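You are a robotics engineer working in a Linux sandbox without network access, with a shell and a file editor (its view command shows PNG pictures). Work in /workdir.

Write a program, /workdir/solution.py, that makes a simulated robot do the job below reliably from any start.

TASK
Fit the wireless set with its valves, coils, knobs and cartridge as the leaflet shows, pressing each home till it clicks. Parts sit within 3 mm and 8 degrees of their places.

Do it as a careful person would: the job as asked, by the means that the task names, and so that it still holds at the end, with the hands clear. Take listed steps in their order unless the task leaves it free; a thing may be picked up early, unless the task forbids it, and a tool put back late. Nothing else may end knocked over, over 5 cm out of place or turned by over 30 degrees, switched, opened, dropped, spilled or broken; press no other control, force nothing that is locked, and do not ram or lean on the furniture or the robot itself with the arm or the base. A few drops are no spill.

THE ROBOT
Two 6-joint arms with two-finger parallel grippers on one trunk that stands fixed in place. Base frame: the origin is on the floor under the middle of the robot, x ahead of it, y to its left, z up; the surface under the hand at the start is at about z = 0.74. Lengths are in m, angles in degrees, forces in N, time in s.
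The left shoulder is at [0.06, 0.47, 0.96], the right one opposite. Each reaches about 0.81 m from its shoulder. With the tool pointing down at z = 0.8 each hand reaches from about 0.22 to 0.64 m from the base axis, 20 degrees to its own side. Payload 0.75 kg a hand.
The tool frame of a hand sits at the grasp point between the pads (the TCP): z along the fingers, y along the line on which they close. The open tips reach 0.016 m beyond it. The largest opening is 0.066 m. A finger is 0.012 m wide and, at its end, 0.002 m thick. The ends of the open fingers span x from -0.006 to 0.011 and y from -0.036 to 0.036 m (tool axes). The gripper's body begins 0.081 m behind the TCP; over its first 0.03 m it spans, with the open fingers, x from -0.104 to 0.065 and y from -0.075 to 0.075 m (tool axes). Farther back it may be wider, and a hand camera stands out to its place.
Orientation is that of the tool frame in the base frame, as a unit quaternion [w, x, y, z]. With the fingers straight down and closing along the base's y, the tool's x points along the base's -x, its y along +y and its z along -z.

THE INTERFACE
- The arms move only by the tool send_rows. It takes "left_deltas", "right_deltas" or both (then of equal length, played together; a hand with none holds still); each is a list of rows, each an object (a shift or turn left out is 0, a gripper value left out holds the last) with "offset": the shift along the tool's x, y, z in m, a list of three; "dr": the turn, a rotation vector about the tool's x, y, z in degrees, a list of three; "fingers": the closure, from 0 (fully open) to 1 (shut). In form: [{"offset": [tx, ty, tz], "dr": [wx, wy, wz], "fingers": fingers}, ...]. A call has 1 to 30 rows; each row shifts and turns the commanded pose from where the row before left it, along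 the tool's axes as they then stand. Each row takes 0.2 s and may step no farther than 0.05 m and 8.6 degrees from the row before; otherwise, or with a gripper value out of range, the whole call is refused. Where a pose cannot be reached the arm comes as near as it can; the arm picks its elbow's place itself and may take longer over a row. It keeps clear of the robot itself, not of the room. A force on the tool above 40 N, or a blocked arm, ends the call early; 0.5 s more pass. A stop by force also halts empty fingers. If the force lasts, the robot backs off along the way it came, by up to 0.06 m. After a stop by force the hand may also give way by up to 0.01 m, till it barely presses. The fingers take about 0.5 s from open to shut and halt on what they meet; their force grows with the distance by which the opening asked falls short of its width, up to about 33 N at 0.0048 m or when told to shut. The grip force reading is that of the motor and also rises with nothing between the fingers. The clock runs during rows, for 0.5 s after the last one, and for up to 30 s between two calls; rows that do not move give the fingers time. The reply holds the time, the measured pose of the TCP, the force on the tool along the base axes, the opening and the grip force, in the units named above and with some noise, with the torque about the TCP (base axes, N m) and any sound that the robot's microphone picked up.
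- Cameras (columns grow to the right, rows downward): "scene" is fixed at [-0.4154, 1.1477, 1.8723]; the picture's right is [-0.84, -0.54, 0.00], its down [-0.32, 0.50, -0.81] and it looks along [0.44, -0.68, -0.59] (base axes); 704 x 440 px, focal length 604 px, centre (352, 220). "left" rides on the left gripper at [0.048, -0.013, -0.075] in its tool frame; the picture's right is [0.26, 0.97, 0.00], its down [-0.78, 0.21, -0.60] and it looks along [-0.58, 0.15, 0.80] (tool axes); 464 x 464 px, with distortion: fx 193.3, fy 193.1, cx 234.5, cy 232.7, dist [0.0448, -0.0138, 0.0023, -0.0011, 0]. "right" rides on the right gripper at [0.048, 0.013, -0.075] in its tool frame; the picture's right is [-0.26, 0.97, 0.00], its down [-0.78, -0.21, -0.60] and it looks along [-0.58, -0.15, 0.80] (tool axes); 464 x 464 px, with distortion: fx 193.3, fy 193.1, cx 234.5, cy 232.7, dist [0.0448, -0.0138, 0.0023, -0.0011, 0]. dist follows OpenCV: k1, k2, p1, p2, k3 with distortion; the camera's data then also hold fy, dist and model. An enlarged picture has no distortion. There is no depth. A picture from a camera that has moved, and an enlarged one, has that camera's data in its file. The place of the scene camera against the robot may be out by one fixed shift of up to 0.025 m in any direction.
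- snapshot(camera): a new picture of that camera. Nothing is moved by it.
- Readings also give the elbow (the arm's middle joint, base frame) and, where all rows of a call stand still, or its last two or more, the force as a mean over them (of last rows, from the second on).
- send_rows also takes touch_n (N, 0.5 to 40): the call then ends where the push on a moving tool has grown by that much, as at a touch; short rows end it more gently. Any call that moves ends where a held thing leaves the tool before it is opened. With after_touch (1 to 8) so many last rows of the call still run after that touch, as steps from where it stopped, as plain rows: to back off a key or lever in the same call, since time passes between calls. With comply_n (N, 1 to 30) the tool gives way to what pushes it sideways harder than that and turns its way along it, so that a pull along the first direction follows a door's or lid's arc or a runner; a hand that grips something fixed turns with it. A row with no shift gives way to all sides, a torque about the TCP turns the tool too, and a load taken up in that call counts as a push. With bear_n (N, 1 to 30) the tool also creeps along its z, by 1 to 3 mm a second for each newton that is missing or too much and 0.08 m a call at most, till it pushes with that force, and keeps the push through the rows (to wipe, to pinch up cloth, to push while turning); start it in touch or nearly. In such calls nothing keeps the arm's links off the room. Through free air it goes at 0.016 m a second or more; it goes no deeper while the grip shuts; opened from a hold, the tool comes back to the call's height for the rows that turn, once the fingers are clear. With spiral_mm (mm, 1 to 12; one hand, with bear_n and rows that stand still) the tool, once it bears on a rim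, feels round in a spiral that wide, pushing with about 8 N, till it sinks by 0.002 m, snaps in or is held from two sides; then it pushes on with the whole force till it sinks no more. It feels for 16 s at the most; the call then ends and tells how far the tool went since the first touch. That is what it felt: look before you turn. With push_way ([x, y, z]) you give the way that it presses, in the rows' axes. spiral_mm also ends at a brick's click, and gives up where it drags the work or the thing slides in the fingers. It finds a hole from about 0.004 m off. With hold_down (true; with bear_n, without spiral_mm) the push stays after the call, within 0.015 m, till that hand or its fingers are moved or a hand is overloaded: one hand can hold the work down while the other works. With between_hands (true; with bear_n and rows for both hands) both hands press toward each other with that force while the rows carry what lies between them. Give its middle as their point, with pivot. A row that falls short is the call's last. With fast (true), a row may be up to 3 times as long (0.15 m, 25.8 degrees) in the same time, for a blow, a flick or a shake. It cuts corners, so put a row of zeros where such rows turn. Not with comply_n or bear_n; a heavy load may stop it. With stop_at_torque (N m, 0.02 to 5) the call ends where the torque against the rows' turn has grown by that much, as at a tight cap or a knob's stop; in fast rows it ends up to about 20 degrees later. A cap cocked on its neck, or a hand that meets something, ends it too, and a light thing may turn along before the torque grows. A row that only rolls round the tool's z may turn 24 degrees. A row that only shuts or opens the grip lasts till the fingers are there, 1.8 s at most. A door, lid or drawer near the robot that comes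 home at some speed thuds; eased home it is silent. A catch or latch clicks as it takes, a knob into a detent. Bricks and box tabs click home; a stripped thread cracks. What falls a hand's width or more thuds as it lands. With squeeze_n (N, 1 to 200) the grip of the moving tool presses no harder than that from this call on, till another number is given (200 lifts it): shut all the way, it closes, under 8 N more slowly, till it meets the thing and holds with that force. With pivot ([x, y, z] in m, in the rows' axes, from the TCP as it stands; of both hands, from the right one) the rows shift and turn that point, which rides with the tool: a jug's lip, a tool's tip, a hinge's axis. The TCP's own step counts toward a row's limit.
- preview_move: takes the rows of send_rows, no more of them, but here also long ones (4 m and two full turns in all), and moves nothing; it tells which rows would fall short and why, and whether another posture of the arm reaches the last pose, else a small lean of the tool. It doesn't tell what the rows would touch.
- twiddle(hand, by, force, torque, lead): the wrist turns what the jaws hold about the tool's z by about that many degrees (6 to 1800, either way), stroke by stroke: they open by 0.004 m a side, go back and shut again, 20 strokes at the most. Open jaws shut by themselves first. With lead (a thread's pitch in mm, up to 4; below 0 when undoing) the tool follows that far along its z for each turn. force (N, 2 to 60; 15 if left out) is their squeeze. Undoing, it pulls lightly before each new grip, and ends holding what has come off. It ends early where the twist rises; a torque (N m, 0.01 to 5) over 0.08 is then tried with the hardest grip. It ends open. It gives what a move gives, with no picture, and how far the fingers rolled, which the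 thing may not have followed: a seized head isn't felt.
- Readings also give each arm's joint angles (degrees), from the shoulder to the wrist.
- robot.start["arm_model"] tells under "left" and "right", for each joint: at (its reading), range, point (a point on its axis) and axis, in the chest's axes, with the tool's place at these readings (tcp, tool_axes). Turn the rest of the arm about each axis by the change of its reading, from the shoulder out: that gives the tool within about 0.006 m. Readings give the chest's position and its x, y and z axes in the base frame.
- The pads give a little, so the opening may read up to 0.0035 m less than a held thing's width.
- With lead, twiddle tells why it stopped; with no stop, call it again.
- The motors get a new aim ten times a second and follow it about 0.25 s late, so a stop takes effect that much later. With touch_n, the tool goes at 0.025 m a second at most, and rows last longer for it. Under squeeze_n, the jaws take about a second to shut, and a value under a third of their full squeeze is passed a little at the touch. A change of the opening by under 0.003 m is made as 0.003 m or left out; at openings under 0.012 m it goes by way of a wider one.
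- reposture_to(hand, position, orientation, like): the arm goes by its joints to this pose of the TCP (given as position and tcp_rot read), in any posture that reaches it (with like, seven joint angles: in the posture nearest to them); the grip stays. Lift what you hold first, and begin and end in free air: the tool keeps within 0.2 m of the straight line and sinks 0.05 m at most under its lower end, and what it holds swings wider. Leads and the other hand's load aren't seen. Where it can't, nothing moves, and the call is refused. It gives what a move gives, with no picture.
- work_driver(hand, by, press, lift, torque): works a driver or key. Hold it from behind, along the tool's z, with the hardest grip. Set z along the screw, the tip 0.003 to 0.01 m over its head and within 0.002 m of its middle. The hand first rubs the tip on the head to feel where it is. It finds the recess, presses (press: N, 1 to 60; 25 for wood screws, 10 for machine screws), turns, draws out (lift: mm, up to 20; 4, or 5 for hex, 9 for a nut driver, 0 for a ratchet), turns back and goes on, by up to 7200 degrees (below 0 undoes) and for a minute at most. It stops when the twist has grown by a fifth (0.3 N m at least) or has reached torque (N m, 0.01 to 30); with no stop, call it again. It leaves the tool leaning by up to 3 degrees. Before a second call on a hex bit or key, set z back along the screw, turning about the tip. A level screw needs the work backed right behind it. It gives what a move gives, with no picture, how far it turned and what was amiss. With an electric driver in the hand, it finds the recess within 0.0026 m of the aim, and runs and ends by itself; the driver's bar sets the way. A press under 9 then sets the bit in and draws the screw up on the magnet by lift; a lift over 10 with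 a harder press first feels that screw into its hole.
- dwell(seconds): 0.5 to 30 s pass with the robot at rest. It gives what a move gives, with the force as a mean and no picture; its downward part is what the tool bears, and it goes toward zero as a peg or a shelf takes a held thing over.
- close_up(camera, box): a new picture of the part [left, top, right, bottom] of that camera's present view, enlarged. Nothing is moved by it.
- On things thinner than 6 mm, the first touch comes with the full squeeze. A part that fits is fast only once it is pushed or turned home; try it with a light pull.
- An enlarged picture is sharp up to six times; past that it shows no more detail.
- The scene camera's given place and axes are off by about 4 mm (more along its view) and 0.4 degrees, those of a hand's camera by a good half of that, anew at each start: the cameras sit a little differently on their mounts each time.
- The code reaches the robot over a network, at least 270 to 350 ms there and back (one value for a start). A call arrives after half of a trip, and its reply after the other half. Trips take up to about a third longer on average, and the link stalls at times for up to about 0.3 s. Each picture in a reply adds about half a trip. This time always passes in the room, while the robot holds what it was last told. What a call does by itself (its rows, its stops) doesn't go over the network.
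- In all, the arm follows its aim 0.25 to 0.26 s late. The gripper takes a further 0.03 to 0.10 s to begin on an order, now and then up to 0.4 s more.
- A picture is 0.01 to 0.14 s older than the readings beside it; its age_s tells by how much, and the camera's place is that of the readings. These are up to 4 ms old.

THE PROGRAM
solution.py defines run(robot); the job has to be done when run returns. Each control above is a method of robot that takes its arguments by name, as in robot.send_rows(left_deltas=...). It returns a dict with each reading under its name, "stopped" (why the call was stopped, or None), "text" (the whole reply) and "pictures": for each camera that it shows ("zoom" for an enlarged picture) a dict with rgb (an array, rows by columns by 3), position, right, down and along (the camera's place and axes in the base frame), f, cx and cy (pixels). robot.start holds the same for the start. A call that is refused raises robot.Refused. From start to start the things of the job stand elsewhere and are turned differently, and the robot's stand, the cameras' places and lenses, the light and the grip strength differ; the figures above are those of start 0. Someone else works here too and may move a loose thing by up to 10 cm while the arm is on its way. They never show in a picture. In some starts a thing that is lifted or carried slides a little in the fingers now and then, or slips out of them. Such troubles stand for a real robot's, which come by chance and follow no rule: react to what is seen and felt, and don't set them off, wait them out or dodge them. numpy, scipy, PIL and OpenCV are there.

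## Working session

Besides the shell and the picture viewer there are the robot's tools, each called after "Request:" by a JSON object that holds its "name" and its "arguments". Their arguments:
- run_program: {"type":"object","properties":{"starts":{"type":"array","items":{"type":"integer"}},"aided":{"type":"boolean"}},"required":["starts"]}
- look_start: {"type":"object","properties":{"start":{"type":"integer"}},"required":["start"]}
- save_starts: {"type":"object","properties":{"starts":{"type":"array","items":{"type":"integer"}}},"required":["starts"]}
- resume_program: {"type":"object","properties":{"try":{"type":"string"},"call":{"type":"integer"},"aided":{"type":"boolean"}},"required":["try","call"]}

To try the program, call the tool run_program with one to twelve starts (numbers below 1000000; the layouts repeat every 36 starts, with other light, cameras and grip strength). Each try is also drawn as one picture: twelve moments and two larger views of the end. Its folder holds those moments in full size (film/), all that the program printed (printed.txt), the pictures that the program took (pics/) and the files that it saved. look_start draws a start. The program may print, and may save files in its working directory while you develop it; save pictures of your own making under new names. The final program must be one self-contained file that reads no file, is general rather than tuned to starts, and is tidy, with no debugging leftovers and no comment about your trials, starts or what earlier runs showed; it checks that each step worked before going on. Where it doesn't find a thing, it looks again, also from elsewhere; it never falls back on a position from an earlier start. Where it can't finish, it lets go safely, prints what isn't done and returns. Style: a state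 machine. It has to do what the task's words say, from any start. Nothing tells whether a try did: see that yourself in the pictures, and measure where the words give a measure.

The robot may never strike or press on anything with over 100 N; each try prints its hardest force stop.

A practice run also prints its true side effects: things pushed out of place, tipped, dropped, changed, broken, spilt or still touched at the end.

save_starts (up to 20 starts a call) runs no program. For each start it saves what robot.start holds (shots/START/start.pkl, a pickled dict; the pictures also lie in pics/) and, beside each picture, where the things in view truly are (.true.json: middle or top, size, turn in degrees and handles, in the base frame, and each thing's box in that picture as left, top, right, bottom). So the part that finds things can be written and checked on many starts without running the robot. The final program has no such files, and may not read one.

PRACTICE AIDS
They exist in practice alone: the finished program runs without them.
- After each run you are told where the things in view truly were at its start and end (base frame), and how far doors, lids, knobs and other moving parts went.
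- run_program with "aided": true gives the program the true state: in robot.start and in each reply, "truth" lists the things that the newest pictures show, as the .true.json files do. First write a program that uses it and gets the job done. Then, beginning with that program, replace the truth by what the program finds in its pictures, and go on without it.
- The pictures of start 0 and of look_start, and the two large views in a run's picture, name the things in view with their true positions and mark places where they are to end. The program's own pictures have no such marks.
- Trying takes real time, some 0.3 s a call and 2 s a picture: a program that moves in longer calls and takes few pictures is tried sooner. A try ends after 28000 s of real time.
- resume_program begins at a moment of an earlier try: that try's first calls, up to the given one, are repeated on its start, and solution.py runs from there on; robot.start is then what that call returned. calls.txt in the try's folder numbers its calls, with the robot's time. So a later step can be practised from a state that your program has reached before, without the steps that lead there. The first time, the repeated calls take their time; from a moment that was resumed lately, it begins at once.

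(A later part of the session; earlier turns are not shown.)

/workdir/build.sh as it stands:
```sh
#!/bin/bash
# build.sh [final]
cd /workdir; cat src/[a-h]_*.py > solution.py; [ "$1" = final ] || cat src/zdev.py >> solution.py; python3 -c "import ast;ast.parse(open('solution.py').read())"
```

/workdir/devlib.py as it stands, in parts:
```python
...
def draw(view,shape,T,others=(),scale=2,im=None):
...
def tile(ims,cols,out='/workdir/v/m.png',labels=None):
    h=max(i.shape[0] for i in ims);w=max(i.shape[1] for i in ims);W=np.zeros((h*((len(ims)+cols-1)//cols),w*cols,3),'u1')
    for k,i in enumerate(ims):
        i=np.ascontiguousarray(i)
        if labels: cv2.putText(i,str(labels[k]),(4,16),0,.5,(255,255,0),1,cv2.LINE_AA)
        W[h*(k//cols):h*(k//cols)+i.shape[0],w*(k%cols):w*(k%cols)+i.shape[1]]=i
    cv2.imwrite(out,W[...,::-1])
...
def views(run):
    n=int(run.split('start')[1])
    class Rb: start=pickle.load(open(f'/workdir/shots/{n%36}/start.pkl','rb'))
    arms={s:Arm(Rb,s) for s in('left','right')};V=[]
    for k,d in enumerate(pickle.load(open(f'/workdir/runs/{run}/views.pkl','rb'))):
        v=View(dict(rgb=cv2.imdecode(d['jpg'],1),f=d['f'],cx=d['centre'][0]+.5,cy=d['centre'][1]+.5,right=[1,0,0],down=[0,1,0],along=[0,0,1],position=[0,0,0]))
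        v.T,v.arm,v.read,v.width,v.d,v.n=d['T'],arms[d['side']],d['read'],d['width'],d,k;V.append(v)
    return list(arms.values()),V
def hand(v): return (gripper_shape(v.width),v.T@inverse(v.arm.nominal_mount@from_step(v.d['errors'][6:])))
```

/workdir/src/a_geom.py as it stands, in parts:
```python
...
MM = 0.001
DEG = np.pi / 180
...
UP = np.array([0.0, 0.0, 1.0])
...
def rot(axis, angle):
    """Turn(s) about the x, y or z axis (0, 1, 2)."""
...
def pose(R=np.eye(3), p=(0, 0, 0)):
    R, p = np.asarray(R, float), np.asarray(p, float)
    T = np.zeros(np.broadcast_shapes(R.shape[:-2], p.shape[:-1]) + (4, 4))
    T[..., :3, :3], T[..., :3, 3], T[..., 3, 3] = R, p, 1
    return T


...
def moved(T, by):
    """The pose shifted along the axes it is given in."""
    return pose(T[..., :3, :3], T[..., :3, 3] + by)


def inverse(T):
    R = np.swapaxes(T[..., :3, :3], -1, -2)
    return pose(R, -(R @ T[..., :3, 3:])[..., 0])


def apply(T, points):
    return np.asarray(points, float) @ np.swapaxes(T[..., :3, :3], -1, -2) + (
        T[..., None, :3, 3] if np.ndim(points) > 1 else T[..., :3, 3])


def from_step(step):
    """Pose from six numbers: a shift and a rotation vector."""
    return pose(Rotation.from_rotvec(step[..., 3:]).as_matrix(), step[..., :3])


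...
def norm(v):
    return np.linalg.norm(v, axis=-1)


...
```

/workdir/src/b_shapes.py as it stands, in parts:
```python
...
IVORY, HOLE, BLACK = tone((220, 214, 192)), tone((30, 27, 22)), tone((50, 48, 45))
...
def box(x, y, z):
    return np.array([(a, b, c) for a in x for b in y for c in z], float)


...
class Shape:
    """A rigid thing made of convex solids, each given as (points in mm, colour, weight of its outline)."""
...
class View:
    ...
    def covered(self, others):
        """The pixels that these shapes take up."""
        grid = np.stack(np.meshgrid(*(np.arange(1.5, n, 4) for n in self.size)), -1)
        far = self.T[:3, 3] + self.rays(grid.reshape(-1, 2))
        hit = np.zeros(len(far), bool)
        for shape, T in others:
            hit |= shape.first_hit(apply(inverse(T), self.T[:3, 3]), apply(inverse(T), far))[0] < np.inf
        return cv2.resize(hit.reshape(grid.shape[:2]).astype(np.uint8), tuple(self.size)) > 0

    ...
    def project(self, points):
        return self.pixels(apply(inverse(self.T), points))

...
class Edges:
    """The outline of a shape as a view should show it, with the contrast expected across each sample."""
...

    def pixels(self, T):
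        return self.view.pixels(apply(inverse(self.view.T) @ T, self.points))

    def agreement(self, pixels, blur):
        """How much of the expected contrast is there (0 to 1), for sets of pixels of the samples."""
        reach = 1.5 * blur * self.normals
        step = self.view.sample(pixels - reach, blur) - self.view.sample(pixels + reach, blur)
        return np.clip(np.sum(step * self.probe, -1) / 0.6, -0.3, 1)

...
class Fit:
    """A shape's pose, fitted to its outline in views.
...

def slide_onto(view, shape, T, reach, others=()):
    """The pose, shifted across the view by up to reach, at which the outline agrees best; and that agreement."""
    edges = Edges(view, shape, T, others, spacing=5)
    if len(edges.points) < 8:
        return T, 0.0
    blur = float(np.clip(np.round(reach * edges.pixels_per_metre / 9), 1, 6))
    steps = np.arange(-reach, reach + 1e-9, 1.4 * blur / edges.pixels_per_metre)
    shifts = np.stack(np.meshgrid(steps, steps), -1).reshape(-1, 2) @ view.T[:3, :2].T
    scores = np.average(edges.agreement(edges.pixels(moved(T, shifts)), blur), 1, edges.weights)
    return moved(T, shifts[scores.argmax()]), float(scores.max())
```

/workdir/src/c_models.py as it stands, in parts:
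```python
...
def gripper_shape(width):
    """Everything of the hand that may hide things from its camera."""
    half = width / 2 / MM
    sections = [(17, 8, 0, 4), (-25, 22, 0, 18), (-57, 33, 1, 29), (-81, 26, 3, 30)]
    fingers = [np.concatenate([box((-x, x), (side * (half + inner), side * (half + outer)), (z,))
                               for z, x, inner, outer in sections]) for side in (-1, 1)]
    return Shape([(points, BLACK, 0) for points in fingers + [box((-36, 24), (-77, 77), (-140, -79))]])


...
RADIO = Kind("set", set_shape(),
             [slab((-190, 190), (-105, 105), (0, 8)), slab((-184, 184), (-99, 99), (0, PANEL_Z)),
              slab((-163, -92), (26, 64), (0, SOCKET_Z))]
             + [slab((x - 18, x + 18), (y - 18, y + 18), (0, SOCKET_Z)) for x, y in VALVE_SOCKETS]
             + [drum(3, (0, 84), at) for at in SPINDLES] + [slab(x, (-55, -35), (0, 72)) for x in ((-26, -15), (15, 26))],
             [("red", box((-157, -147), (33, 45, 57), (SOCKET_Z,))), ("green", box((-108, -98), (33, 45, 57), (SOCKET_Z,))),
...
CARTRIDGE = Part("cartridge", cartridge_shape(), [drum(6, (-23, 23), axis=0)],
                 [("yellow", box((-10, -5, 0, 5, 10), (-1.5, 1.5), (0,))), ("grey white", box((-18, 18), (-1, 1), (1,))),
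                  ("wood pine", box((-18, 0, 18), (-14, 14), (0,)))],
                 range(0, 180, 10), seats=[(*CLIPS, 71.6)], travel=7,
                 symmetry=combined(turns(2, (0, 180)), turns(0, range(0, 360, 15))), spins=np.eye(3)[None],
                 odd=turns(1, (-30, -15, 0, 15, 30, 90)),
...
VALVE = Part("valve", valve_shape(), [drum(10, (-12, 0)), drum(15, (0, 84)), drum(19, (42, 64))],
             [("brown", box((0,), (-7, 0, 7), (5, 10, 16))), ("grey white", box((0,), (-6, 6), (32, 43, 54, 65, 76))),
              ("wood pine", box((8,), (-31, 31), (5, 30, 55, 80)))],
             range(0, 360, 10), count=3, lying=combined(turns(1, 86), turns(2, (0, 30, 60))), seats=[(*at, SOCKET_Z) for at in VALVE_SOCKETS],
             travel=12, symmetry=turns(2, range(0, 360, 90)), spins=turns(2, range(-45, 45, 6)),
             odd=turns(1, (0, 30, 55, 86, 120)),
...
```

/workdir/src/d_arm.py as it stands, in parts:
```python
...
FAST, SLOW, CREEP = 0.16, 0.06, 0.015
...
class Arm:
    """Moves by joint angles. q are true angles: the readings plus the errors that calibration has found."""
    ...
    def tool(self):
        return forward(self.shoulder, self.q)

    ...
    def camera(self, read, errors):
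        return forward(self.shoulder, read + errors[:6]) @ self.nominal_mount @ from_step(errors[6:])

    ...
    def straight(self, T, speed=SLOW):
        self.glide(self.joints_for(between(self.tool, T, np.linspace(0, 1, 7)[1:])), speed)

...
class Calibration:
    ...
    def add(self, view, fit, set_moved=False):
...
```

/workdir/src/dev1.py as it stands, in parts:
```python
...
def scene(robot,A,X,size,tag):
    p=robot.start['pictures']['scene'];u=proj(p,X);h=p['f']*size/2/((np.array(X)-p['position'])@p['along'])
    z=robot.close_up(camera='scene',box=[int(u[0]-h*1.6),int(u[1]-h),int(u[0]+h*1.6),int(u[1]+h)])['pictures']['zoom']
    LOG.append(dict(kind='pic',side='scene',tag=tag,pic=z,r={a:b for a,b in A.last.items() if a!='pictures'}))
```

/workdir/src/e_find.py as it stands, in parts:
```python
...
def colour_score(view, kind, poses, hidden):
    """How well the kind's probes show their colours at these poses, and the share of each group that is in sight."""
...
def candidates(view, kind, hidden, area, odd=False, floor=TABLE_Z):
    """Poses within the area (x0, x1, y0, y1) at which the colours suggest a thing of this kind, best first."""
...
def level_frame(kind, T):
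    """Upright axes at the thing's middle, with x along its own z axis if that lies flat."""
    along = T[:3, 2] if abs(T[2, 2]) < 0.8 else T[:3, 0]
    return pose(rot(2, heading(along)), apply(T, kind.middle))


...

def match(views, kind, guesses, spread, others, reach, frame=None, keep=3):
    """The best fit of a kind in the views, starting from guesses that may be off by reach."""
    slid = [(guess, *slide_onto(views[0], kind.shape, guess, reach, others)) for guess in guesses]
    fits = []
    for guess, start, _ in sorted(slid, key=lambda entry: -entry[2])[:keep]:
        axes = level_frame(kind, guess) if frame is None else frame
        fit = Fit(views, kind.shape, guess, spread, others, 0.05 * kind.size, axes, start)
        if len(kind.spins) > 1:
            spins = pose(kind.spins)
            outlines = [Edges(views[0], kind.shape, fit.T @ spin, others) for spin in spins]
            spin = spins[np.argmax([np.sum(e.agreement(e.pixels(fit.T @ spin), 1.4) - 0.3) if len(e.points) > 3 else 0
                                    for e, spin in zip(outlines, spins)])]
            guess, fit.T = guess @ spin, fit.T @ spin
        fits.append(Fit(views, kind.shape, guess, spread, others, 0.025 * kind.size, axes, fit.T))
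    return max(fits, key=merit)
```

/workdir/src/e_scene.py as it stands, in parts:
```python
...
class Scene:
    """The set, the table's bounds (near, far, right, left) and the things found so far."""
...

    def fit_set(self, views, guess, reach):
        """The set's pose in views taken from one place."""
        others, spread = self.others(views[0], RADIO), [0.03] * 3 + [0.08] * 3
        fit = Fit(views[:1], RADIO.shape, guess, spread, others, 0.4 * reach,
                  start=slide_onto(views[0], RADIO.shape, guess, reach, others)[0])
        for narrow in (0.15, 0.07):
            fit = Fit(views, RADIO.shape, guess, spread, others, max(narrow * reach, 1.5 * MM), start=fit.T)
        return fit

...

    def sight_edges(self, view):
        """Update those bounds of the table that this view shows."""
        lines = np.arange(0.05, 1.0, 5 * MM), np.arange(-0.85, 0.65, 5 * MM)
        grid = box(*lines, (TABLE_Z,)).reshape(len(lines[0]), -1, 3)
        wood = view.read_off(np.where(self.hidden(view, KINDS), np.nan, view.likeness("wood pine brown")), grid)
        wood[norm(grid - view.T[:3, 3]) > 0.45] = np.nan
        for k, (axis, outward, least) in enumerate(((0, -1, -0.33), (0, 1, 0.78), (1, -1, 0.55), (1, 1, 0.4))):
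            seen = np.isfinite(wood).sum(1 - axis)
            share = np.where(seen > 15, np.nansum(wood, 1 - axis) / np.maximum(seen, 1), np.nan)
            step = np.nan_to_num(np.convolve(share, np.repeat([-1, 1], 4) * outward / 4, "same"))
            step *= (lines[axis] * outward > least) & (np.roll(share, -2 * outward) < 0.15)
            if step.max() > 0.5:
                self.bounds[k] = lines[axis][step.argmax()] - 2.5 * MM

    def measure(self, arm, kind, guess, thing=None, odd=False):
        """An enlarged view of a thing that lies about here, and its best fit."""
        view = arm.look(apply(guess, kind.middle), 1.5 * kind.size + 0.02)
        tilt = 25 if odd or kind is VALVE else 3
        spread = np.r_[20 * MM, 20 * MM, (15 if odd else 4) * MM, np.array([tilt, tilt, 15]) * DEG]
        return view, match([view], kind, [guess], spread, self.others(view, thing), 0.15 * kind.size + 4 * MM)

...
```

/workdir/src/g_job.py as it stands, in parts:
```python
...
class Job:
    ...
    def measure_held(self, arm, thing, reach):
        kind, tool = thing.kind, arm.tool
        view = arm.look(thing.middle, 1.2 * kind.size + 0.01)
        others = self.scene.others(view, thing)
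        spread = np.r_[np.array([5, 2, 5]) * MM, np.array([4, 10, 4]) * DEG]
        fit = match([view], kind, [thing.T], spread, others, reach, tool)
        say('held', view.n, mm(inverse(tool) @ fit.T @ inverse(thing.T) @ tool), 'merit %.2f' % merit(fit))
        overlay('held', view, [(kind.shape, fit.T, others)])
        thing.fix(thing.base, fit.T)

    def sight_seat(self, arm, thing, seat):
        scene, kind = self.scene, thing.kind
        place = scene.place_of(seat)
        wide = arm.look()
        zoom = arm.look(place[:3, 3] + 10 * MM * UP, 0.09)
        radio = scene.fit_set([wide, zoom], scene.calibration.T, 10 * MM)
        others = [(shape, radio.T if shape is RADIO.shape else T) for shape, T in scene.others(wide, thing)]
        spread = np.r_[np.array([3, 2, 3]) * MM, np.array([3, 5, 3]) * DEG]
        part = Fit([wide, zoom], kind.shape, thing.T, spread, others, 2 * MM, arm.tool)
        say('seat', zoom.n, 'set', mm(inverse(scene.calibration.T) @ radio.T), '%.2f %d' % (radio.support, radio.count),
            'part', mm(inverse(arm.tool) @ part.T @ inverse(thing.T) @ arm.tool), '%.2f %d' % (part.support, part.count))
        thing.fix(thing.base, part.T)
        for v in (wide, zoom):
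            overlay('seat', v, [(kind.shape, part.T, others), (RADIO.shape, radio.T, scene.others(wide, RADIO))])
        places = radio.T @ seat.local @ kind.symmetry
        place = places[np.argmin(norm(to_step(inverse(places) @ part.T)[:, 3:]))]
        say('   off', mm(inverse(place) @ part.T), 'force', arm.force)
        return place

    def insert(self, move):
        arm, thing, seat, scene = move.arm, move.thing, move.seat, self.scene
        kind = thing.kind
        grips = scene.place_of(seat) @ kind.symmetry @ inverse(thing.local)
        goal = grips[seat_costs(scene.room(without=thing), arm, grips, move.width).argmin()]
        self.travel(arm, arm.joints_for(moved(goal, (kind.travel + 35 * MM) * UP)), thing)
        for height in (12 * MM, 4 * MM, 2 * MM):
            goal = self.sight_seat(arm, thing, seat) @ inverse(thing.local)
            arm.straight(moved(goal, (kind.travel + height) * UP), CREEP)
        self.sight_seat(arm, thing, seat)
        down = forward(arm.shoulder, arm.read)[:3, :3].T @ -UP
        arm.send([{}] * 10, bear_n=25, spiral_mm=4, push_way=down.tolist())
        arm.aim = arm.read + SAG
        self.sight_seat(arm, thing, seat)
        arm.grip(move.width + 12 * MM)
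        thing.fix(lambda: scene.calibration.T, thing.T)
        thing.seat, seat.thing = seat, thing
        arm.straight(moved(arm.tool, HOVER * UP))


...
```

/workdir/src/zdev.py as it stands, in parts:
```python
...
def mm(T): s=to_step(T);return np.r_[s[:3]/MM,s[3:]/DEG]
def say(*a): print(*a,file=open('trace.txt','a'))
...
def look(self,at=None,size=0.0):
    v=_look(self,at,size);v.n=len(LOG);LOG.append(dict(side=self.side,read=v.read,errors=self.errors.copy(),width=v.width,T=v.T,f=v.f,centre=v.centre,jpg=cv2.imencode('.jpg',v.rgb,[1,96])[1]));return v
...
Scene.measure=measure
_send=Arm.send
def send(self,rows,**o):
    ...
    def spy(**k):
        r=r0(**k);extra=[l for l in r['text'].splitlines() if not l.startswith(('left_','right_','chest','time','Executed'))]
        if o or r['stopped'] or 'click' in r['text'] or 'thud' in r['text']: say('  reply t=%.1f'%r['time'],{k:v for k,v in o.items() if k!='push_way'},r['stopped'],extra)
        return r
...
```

View /workdir/v/m.png

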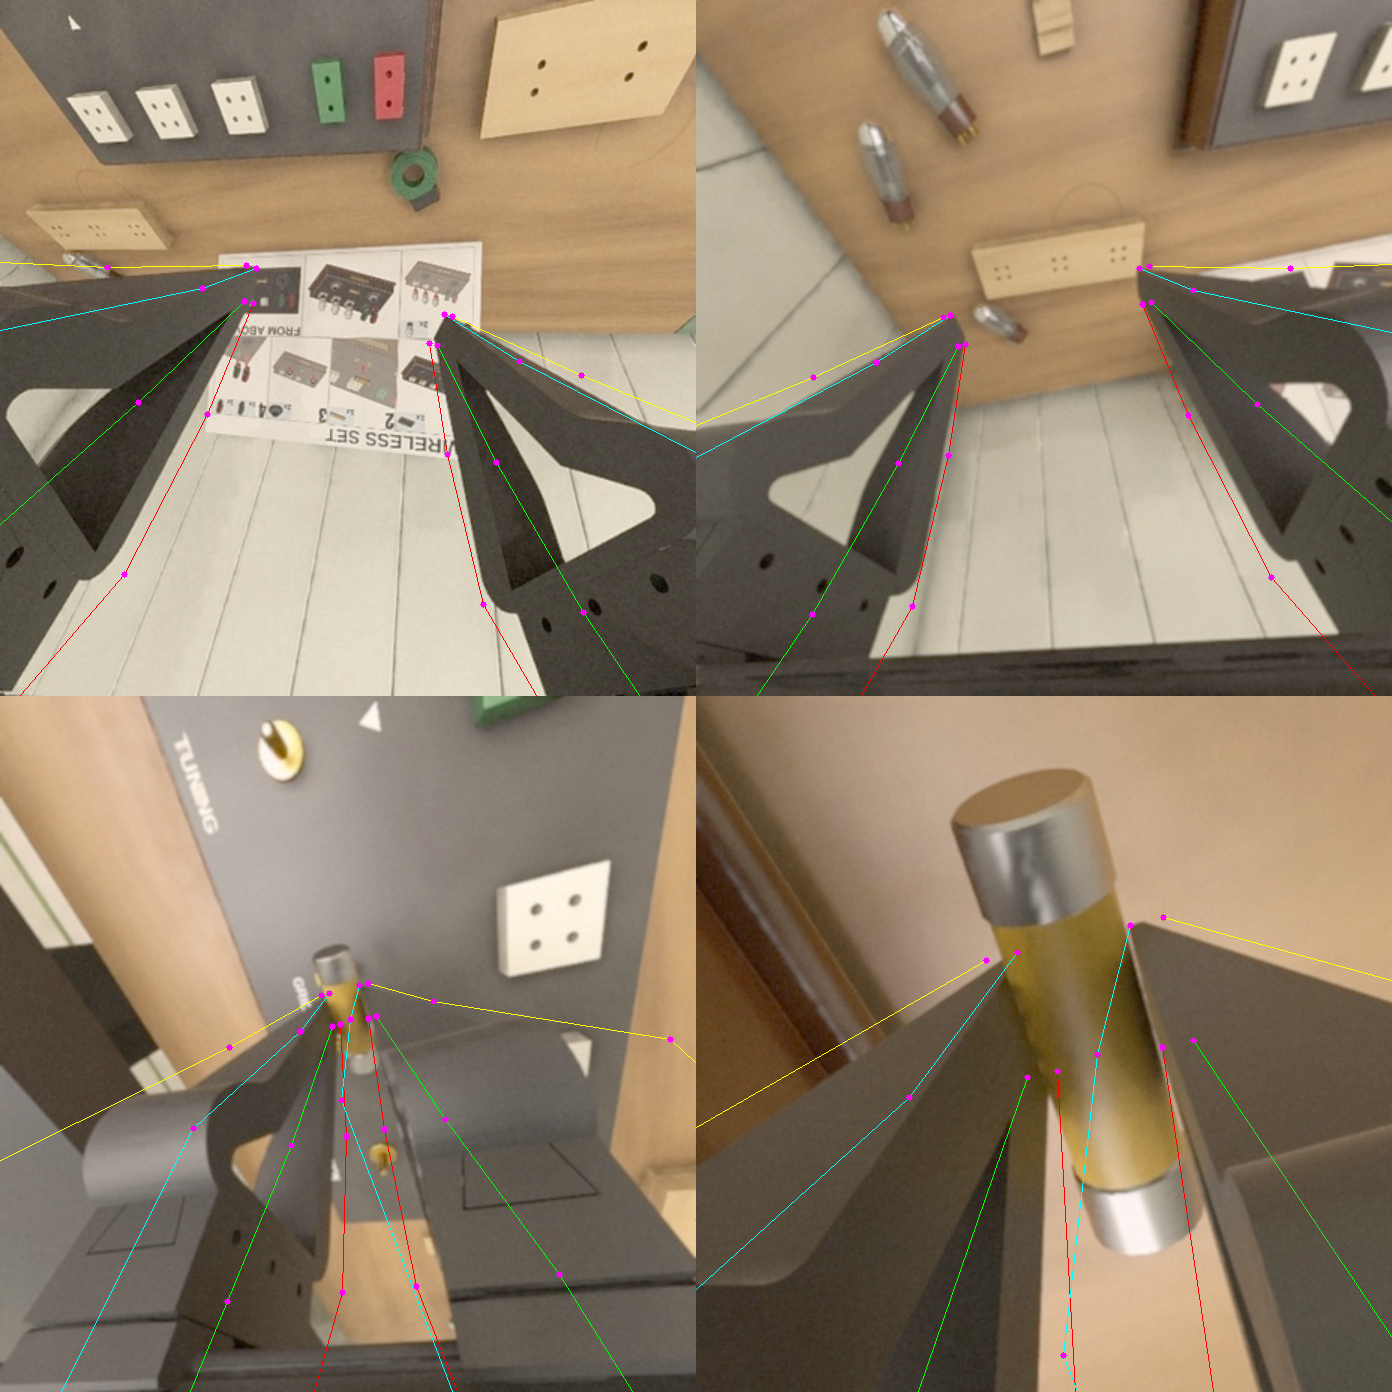

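```bash
cd /workdir && cat > /tmp/y.py <<'EOF'
import sys; sys.path.insert(0,'/workdir')
from devlib import *
arms,V=views('014_start0')
def tri(n,a,b):
    v=V[n];P=hand(v)[1];h=v.width/2
    f=lambda x:np.r_[v.project(apply(P,[x[0],-h-x[1],x[2]]))-(np.array(a)/1.5-.5),v.project(apply(P,[x[0],h+x[1],x[2]]))-(np.array(b)/1.5-.5)]
    r=least_squares(f,[0,0,-.02],x_scale=.01);print(n,r.x/MM,r.fun)
tri(1,(92,578),(505,610));tri(1,(255,270),(445,315));tri(1,(7,413),(657,508));tri(1,(97,552),(512,588))
tri(15,(912-696,590),(1290-696,560));tri(15,(952-696,318),(1140-696,270))
def corners(sec,half,side): return np.concatenate([box((a,b),(side*(half+i),side*(half+o)),(z,)) for z,a,b,i,o in sec])*MM
sec=[(16.5,-6,7,-.5,2),(-25,-16,15,2.7,14),(-50,-21,22,4.7,25),(-78,-18,20,7,29)]
ims=[]
for n in(1,15,35,34):
    v=V[n];P=hand(v)[1];im=(255*(v.rgb/255)**.6).astype('u1')
    h=v.covered([(Shape([(corners(sec,v.width/2/MM,s)/MM,BLACK,0) for s in(-1,1)]),P)]);im[h,2]=200
    ims.append(im)
tile(ims,4)
EOF
python3 /tmp/y.py
```

```text
1 [-21.805   6.663 -57.804] [ 0.028 -0.354 -0.035  0.44 ]
1 [ 6.305  0.436 17.091] [ 0.121 -0.492 -0.134  0.546]
1 [ 17.777   6.968 -55.124] [ 0.186 -1.213 -0.264  1.722]
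1 [-16.846   6.259 -55.47 ] [ 0.074 -0.795 -0.092  0.99 ]
15 [-32.438  10.338 -51.51 ] [ 0.136  1.508 -0.112 -1.236]
15 [ 6.148  0.124 16.861] [-0.159 -0.648  0.143  0.585]
```

View /workdir/v/m.png

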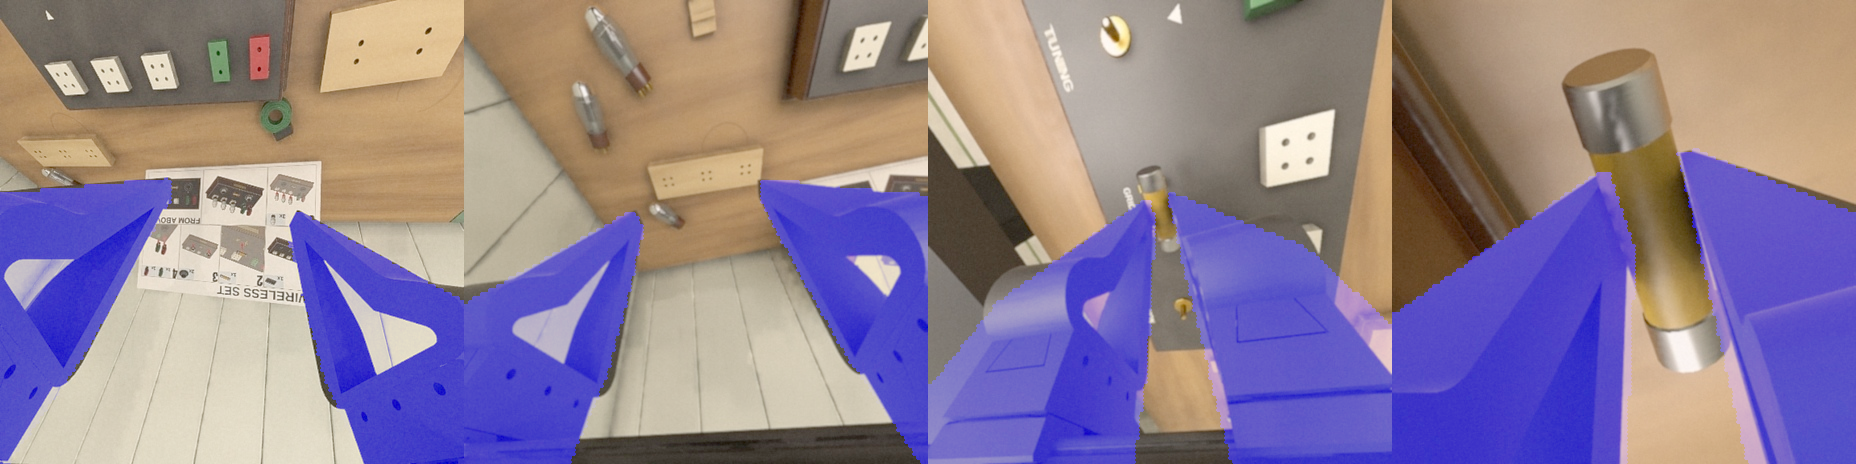

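```bash
cd /workdir && python3 - <<'EOF'
s=open('src/c_models.py').read()
s=s.replace('''    sections = [(17, 8, 0, 4), (-25, 22, 0, 18), (-57, 33, 1, 29), (-81, 26, 3, 30)]
    fingers = [np.concatenate([box((-x, x), (side * (half + inner), side * (half + outer)), (z,))
                               for z, x, inner, outer in sections]) for side in (-1, 1)]''','''    sections = [(17, (-6.5, 6.5), 0, 2.5), (-25, (-19, 16), 3.6, 15), (-54, (-30, 28), 6.2, 27), (-80, (-22, 22), 9, 29)]
    fingers = [np.concatenate([box(x, (side * (half + inner), side * (half + outer)), (z,))
                               for z, x, inner, outer in sections]) for side in (-1, 1)]''')
open('src/c_models.py','w').write(s)
s=open('src/b_shapes.py').read()
s=s[:s.index("def slide_onto")]+'''def seek(view, shape, guess, spread, others, frame):
    """The pose near the guess at which the outline agrees best, by a random search that narrows step by step."""
    random, local, best = np.random.default_rng(0), inverse(frame) @ guess, np.zeros((1, 6))
    edges, score = Edges(view, shape, guess, others, spacing=3), np.zeros(1)
    edges.thin_out(160)
    if len(edges.points) < 8:
        return guess, 0.0
    for scale, count in ((1, 2000), (0.5, 1000), (0.3, 700), (0.17, 500), (0.1, 500)):
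        trials = best[random.integers(len(best), size=count)] + random.normal(size=(count, 6)) * spread * scale
        pixels = edges.pixels(frame @ from_step(trials) @ local)
        blur = float(np.clip(np.round(0.25 * scale * max(spread[:3]) * edges.pixels_per_metre), 1, 8))
        score = np.average(edges.agreement(pixels, blur), 1, edges.weights) - 0.004 * norm(trials / spread) ** 2
        best = trials[np.argsort(-score)[:int(25 * scale) + 2]]
    return frame @ from_step(best[0]) @ local, float(score.max())
'''
s=s.replace('''    def pixels(self, T):
        return self.view''','''    def thin_out(self, count):
        every = 1 + len(self.points) // count
        for name in ("points", "owner", "probe", "weights", "along", "normals"):
            setattr(self, name, getattr(self, name)[::every])

    def pixels(self, T):
        return self.view''')
s=s.replace("return cv2.resize(hit.reshape(grid.shape[:2]).astype(np.uint8), tuple(self.size)) > 0","return cv2.resize(ndimage.binary_dilation(hit.reshape(grid.shape[:2])).astype(np.uint8), tuple(self.size)) > 0")
open('src/b_shapes.py','w').write(s)
s=open('src/e_find.py').read()
s=s[:s.index("def match")]+'''def match(views, kind, guess, spread, others, frame=None):
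    """A kind's pose in views taken from one place; spread is the doubt of the guess along and about frame."""
    frame, spread = level_frame(kind, guess) if frame is None else frame, np.array(spread) * np.repeat([MM, DEG], 3)
    start = seek(views[0], kind.shape, guess, spread, others, frame)[0]
    fit = Fit(views, kind.shape, guess, spread, others, 0.3 * spread[:3].max(), frame, start)
    if len(kind.spins) > 1:
        spins = pose(kind.spins)
        outlines = [Edges(views[-1], kind.shape, fit.T @ spin, others) for spin in spins]
        spin = spins[np.argmax([np.sum(e.agreement(e.pixels(fit.T @ spin), 1.4) - 0.3) if len(e.points) > 3 else 0
                                for e, spin in zip(outlines, spins)])]
        guess, fit.T = guess @ spin, fit.T @ spin
    return Fit(views, kind.shape, guess, spread, others, 0.15 * spread[:3].max(), frame, fit.T)
'''
open('src/e_find.py','w').write(s)
EOF
cat > /tmp/y.py <<'EOF'
import sys; sys.path.insert(0,'/workdir')
from devlib import *
import time
arms,V=views('014_start0');sc=Scene(arms);ims=[];L=[]
S0=pose(rot(2,-94*DEG),[.414,-.041,.74])
for n in(0,1,3,4,5,14,25,35,41,43):
    v=V[n];O=[hand(v)];t=time.time()
    h=v.covered(O);c=candidates(v,RADIO,h,(0.2, 0.7, -0.4, 0.3))[:1];l=str(n)
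    for g in c+[S0]:
        e=Edges(v,RADIO.shape,g,O);fr=pose(g[:3,:3],apply(g,e.points.mean(0)))
        f=match([v],RADIO,g,[12,12,8,2.5,2.5,3],O,fr)
        if f.support<.7: f=match([v],RADIO,f.T,[12,12,8,2.5,2.5,3],O,fr)
        l+=' | %.2f %d'%(f.support,f.count)
    print(l,time.time()-t);ims.append(draw(v,RADIO.shape,f.T,O,1));L.append(l)
for n in(32,33):
    v=V[n];O=[hand(v)];f=match([v],CARTRIDGE,v.d['guess'],[8,8,4,3,3,10],O);ims.append(draw(v,CARTRIDGE.shape,f.T,O,1));L.append('%.2f'%f.support)
tile(ims,4,labels=L)
EOF
python3 /tmp/y.py
```

```text
0 | 0.81 329 | 0.78 316 0.32846760749816895
1 | 0.88 403 | 0.88 403 0.24437308311462402
3 | 0.86 135 0.17661738395690918
4 | 0.59 223 0.22650766372680664
5 | 0.77 336 | 0.79 360 0.2633183002471924
14 | 0.71 136 0.1051628589630127
25 | 0.70 83 0.1788794994354248
35 | 0.79 289 0.1672532558441162
41 | 0.74 209 0.15059661865234375
43 | 0.75 193 0.17541170120239258
```

View /workdir/v/m.png

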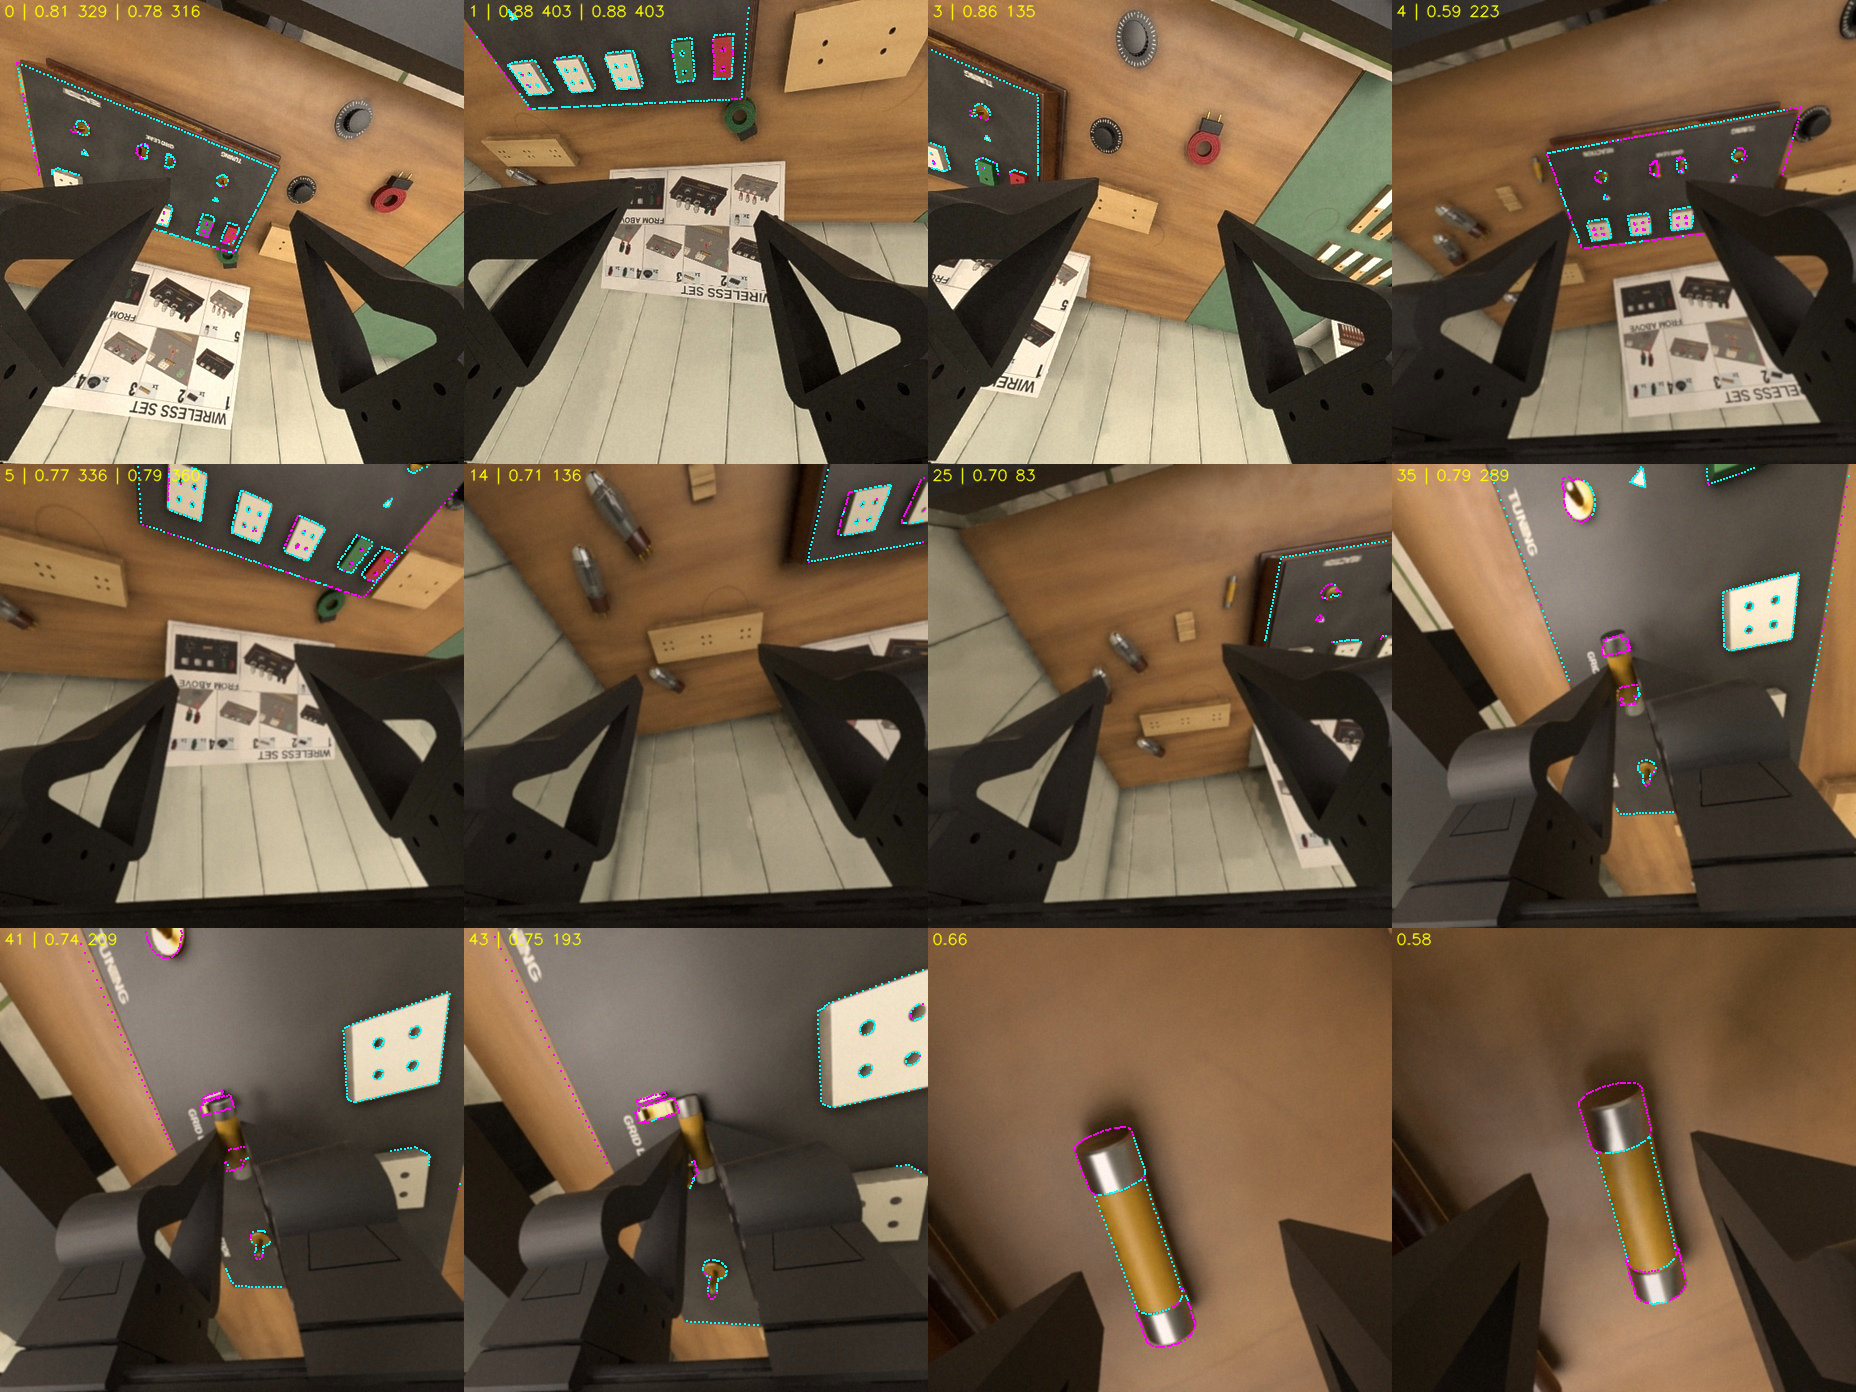

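```bash
cd /workdir && python3 - <<'EOF'
s=open('src/e_scene.py').read()
a=s.index("    def fit_set(");b=s.index("    def sight_edges")
s=s[:a]+'''    def fit_set(self, views, guess, doubt):
        """The set's pose in views taken from one place, from a guess that is good to doubt (mm)."""
        others = self.others(views[0], RADIO)
        seen = Edges(views[0], RADIO.shape, guess, others).points
        frame = guess @ pose(p=seen.mean(0) if len(seen) else RADIO.middle)
        return match(views, RADIO, guess, doubt * np.array([1, 1, 0.7, 0.2, 0.2, 0.25]), others, frame)

    def calibrate(self, views, fit):
        arm, T = views[0].arm, fit.T
        jump = norm(apply(T, RADIO.middle) - apply(self.calibration.T, RADIO.middle)) if self.calibration.places else 0
        fit = Fit(views, RADIO.shape, T, [0.03] * 3 + [0.1] * 3, self.others(views[0], RADIO), 1.5 * MM)
        self.calibration.add(views[0], fit, set_moved=arm.errors.any() and jump > 30 * MM)
        for view in views:
            view.T = arm.camera(view.read, arm.errors)

    def sight_set(self, view):
        """Find the set in a whole view, if it shows, and calibrate on it."""
        hidden, fits = self.hidden(view, ()), []
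        if self.calibration.places:
            if colour_score(view, RADIO, self.calibration.T, hidden)[1].mean() < 0.15:
                return
            fits.append(self.fit_set([view], self.calibration.T, 10 if view.arm.errors.any() else 22))
        if not fits or fits[0].support < 0.7:
            guesses = [fit.T for fit in fits] + candidates(view, RADIO, hidden, (0.2, 0.7, -0.4, 0.3))
            fits += [self.fit_set([view], guess, 12) for guess in guesses]
        fit, views = max(fits, key=merit, default=None), [view]
        if fit and fit.support > 0.5 and fit.count > 70:
            views.append(view.arm.look(apply(fit.T, fit.edges[0].points.mean(0)), 0.3))
            fit = self.fit_set(views, fit.T, 4)
            if fit.support > 0.65:
                self.calibrate(views, fit)

'''+s[b:]
s=s.replace('''        tilt = 25 if odd or kind is VALVE else 3
        spread = np.r_[20 * MM, 20 * MM, (15 if odd else 4) * MM, np.array([tilt, tilt, 15]) * DEG]
        return view, match([view], kind, [guess], spread, self.others(view, thing), 0.15 * kind.size + 4 * MM)''',
'''        tilt = 20 if odd else 8 if kind is VALVE else 2
        return view, match([view], kind, guess, (9, 9, 10 if odd else 5, tilt, tilt, 10), self.others(view, thing))''')
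open('src/e_scene.py','w').write(s)
s=open('src/g_job.py').read()
s=s.replace('''        spread = np.r_[np.array([5, 2, 5]) * MM, np.array([4, 10, 4]) * DEG]
        fit = match([view], kind, [thing.T], spread, others, reach, tool)''','''        fit = match([view], kind, thing.T, (4, 2.5, 4, 3, 7, 3), others, pose(tool[:3, :3], thing.middle))''')
s=s.replace("radio = scene.fit_set([wide, zoom], scene.calibration.T, 10 * MM)","radio = scene.fit_set([wide, zoom], scene.calibration.T, 7)")
s=s.replace('''        say('   off', mm(inverse(place) @ part.T), 'force', arm.force)
''','''        say('   off', mm(inverse(place) @ part.T), 'force', arm.force)
''')
s=s.replace('''            arm.straight(moved(goal, (kind.travel + height) * UP), CREEP)
''','''            arm.straight(moved(goal, (kind.travel + height) * UP), CREEP)
            say('   miss', (arm.tool[:3, 3] - goal[:3, 3] - (kind.travel + height) * UP) / MM)
''')
open('src/g_job.py','w').write(s)
s=open('src/zdev.py').read()
s=s.replace("_send=Arm.send","""_cal=Scene.calibrate
def calibrate(self,views,fit):
    d=mm(inverse(self.calibration.T)@fit.T) if self.calibration.places else 0;_cal(self,views,fit);say('  calib',views[0].n,views[0].arm.side,'%.2f %d'%(fit.support,fit.count),d,views[0].arm.errors/np.r_[[DEG]*6,[MM]*3,[DEG]*3])
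Scene.calibrate=calibrate
_send=Arm.send""").replace("'Executed'))]","'Executed','left joints','right joints'))]")
open('src/zdev.py','w').write(s)
EOF
./build.sh
```

```text
(no output)
```

Request:
{"name": "run_program", "arguments": {"starts": [0]}}

```text
start 0: the program ran to its end; ended at 286 s after 157 calls; force stops 0; side effects: wset knob is still touched; picture: runs/015_start0/film.png
truly, at the start (base frame, m): wireless set middle [0.414, -0.041, 0.782], turned -94.0 degrees; radio valve middle [0.676, -0.481, 0.758], turned -41.0 degrees; radio valve middle [0.403, -0.458, 0.758], turned -50.0 degrees; radio valve middle [0.462, -0.536, 0.758], turned -84.0 degrees; red coil middle [0.325, 0.384, 0.749], turned 5.0 degrees; green coil middle [0.579, 0.129, 0.749], turned -155.0 degrees; tuning knob middle [0.373, 0.22, 0.751], turned 179.0 degrees; tuning knob middle [0.242, 0.245, 0.751], turned -23.0 degrees; yellow cartridge middle [0.34, -0.265, 0.746], turned -13.0 degrees; coil block middle [0.495, 0.264, 0.752], turned -90.0 degrees; cartridge rest middle [0.38, -0.346, 0.746], turned -90.0 degrees
truly, at the end (base frame, m): wireless set middle [0.414, -0.041, 0.782], turned -94.0 degrees; radio valve middle [0.676, -0.481, 0.758], turned -41.0 degrees; radio valve middle [0.403, -0.458, 0.758], turned -50.0 degrees; radio valve middle [0.462, -0.536, 0.758], turned -84.0 degrees; red coil middle [0.325, 0.384, 0.749], turned 5.0 degrees; green coil middle [0.579, 0.129, 0.749], turned -155.0 degrees; tuning knob middle [0.379, 0.07, 0.83], turned 90.0 degrees; tuning knob middle [0.361, -0.142, 0.821], turned 41.0 degrees; cartridge rest middle [0.38, -0.346, 0.746], turned -90.0 degrees; valve block middle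 [0.594, -0.378, 0.752], turned -94.0 degrees; leaflet middle [0.765, 0.005, 0.873], turned -91.0 degrees; coil block middle [0.495, 0.264, 0.752], turned -90.0 degrees
Traceback (most recent call last):
  File "solution.py", line 1362, in run
    try: _run(robot)
         ~~~~^^^^^^^
  File "solution.py", line 1317, in run
    job.insert(job.pick(move))
    ~~~~~~~~~~^^^^^^^^^^^^^^^^
  File "solution.py", line 1299, in insert
    arm.send([{}] * 10, bear_n=25, spiral_mm=4, push_way=down.tolist())
    ~~~~~~~~^^^^^^^^^^^^^^^^^^^^^^^^^^^^^^^^^^^^^^^^^^^^^^^^^^^^^^^^^^^
  File "solution.py", line 1357, in send
    try: _send(self,rows,**o)
         ~~~~~^^^^^^^^^^^^^^^
  File "solution.py", line 708, in send
    raise Trouble(f"the {self.side} arm was stopped: {reply['stopped'] or 'out of reach'}")
<run_path>.Trouble: the left arm was stopped: stopped in row 10 (left hand): it sank and bears again, or is held from two sides; the commanded pose is now the measured one
```

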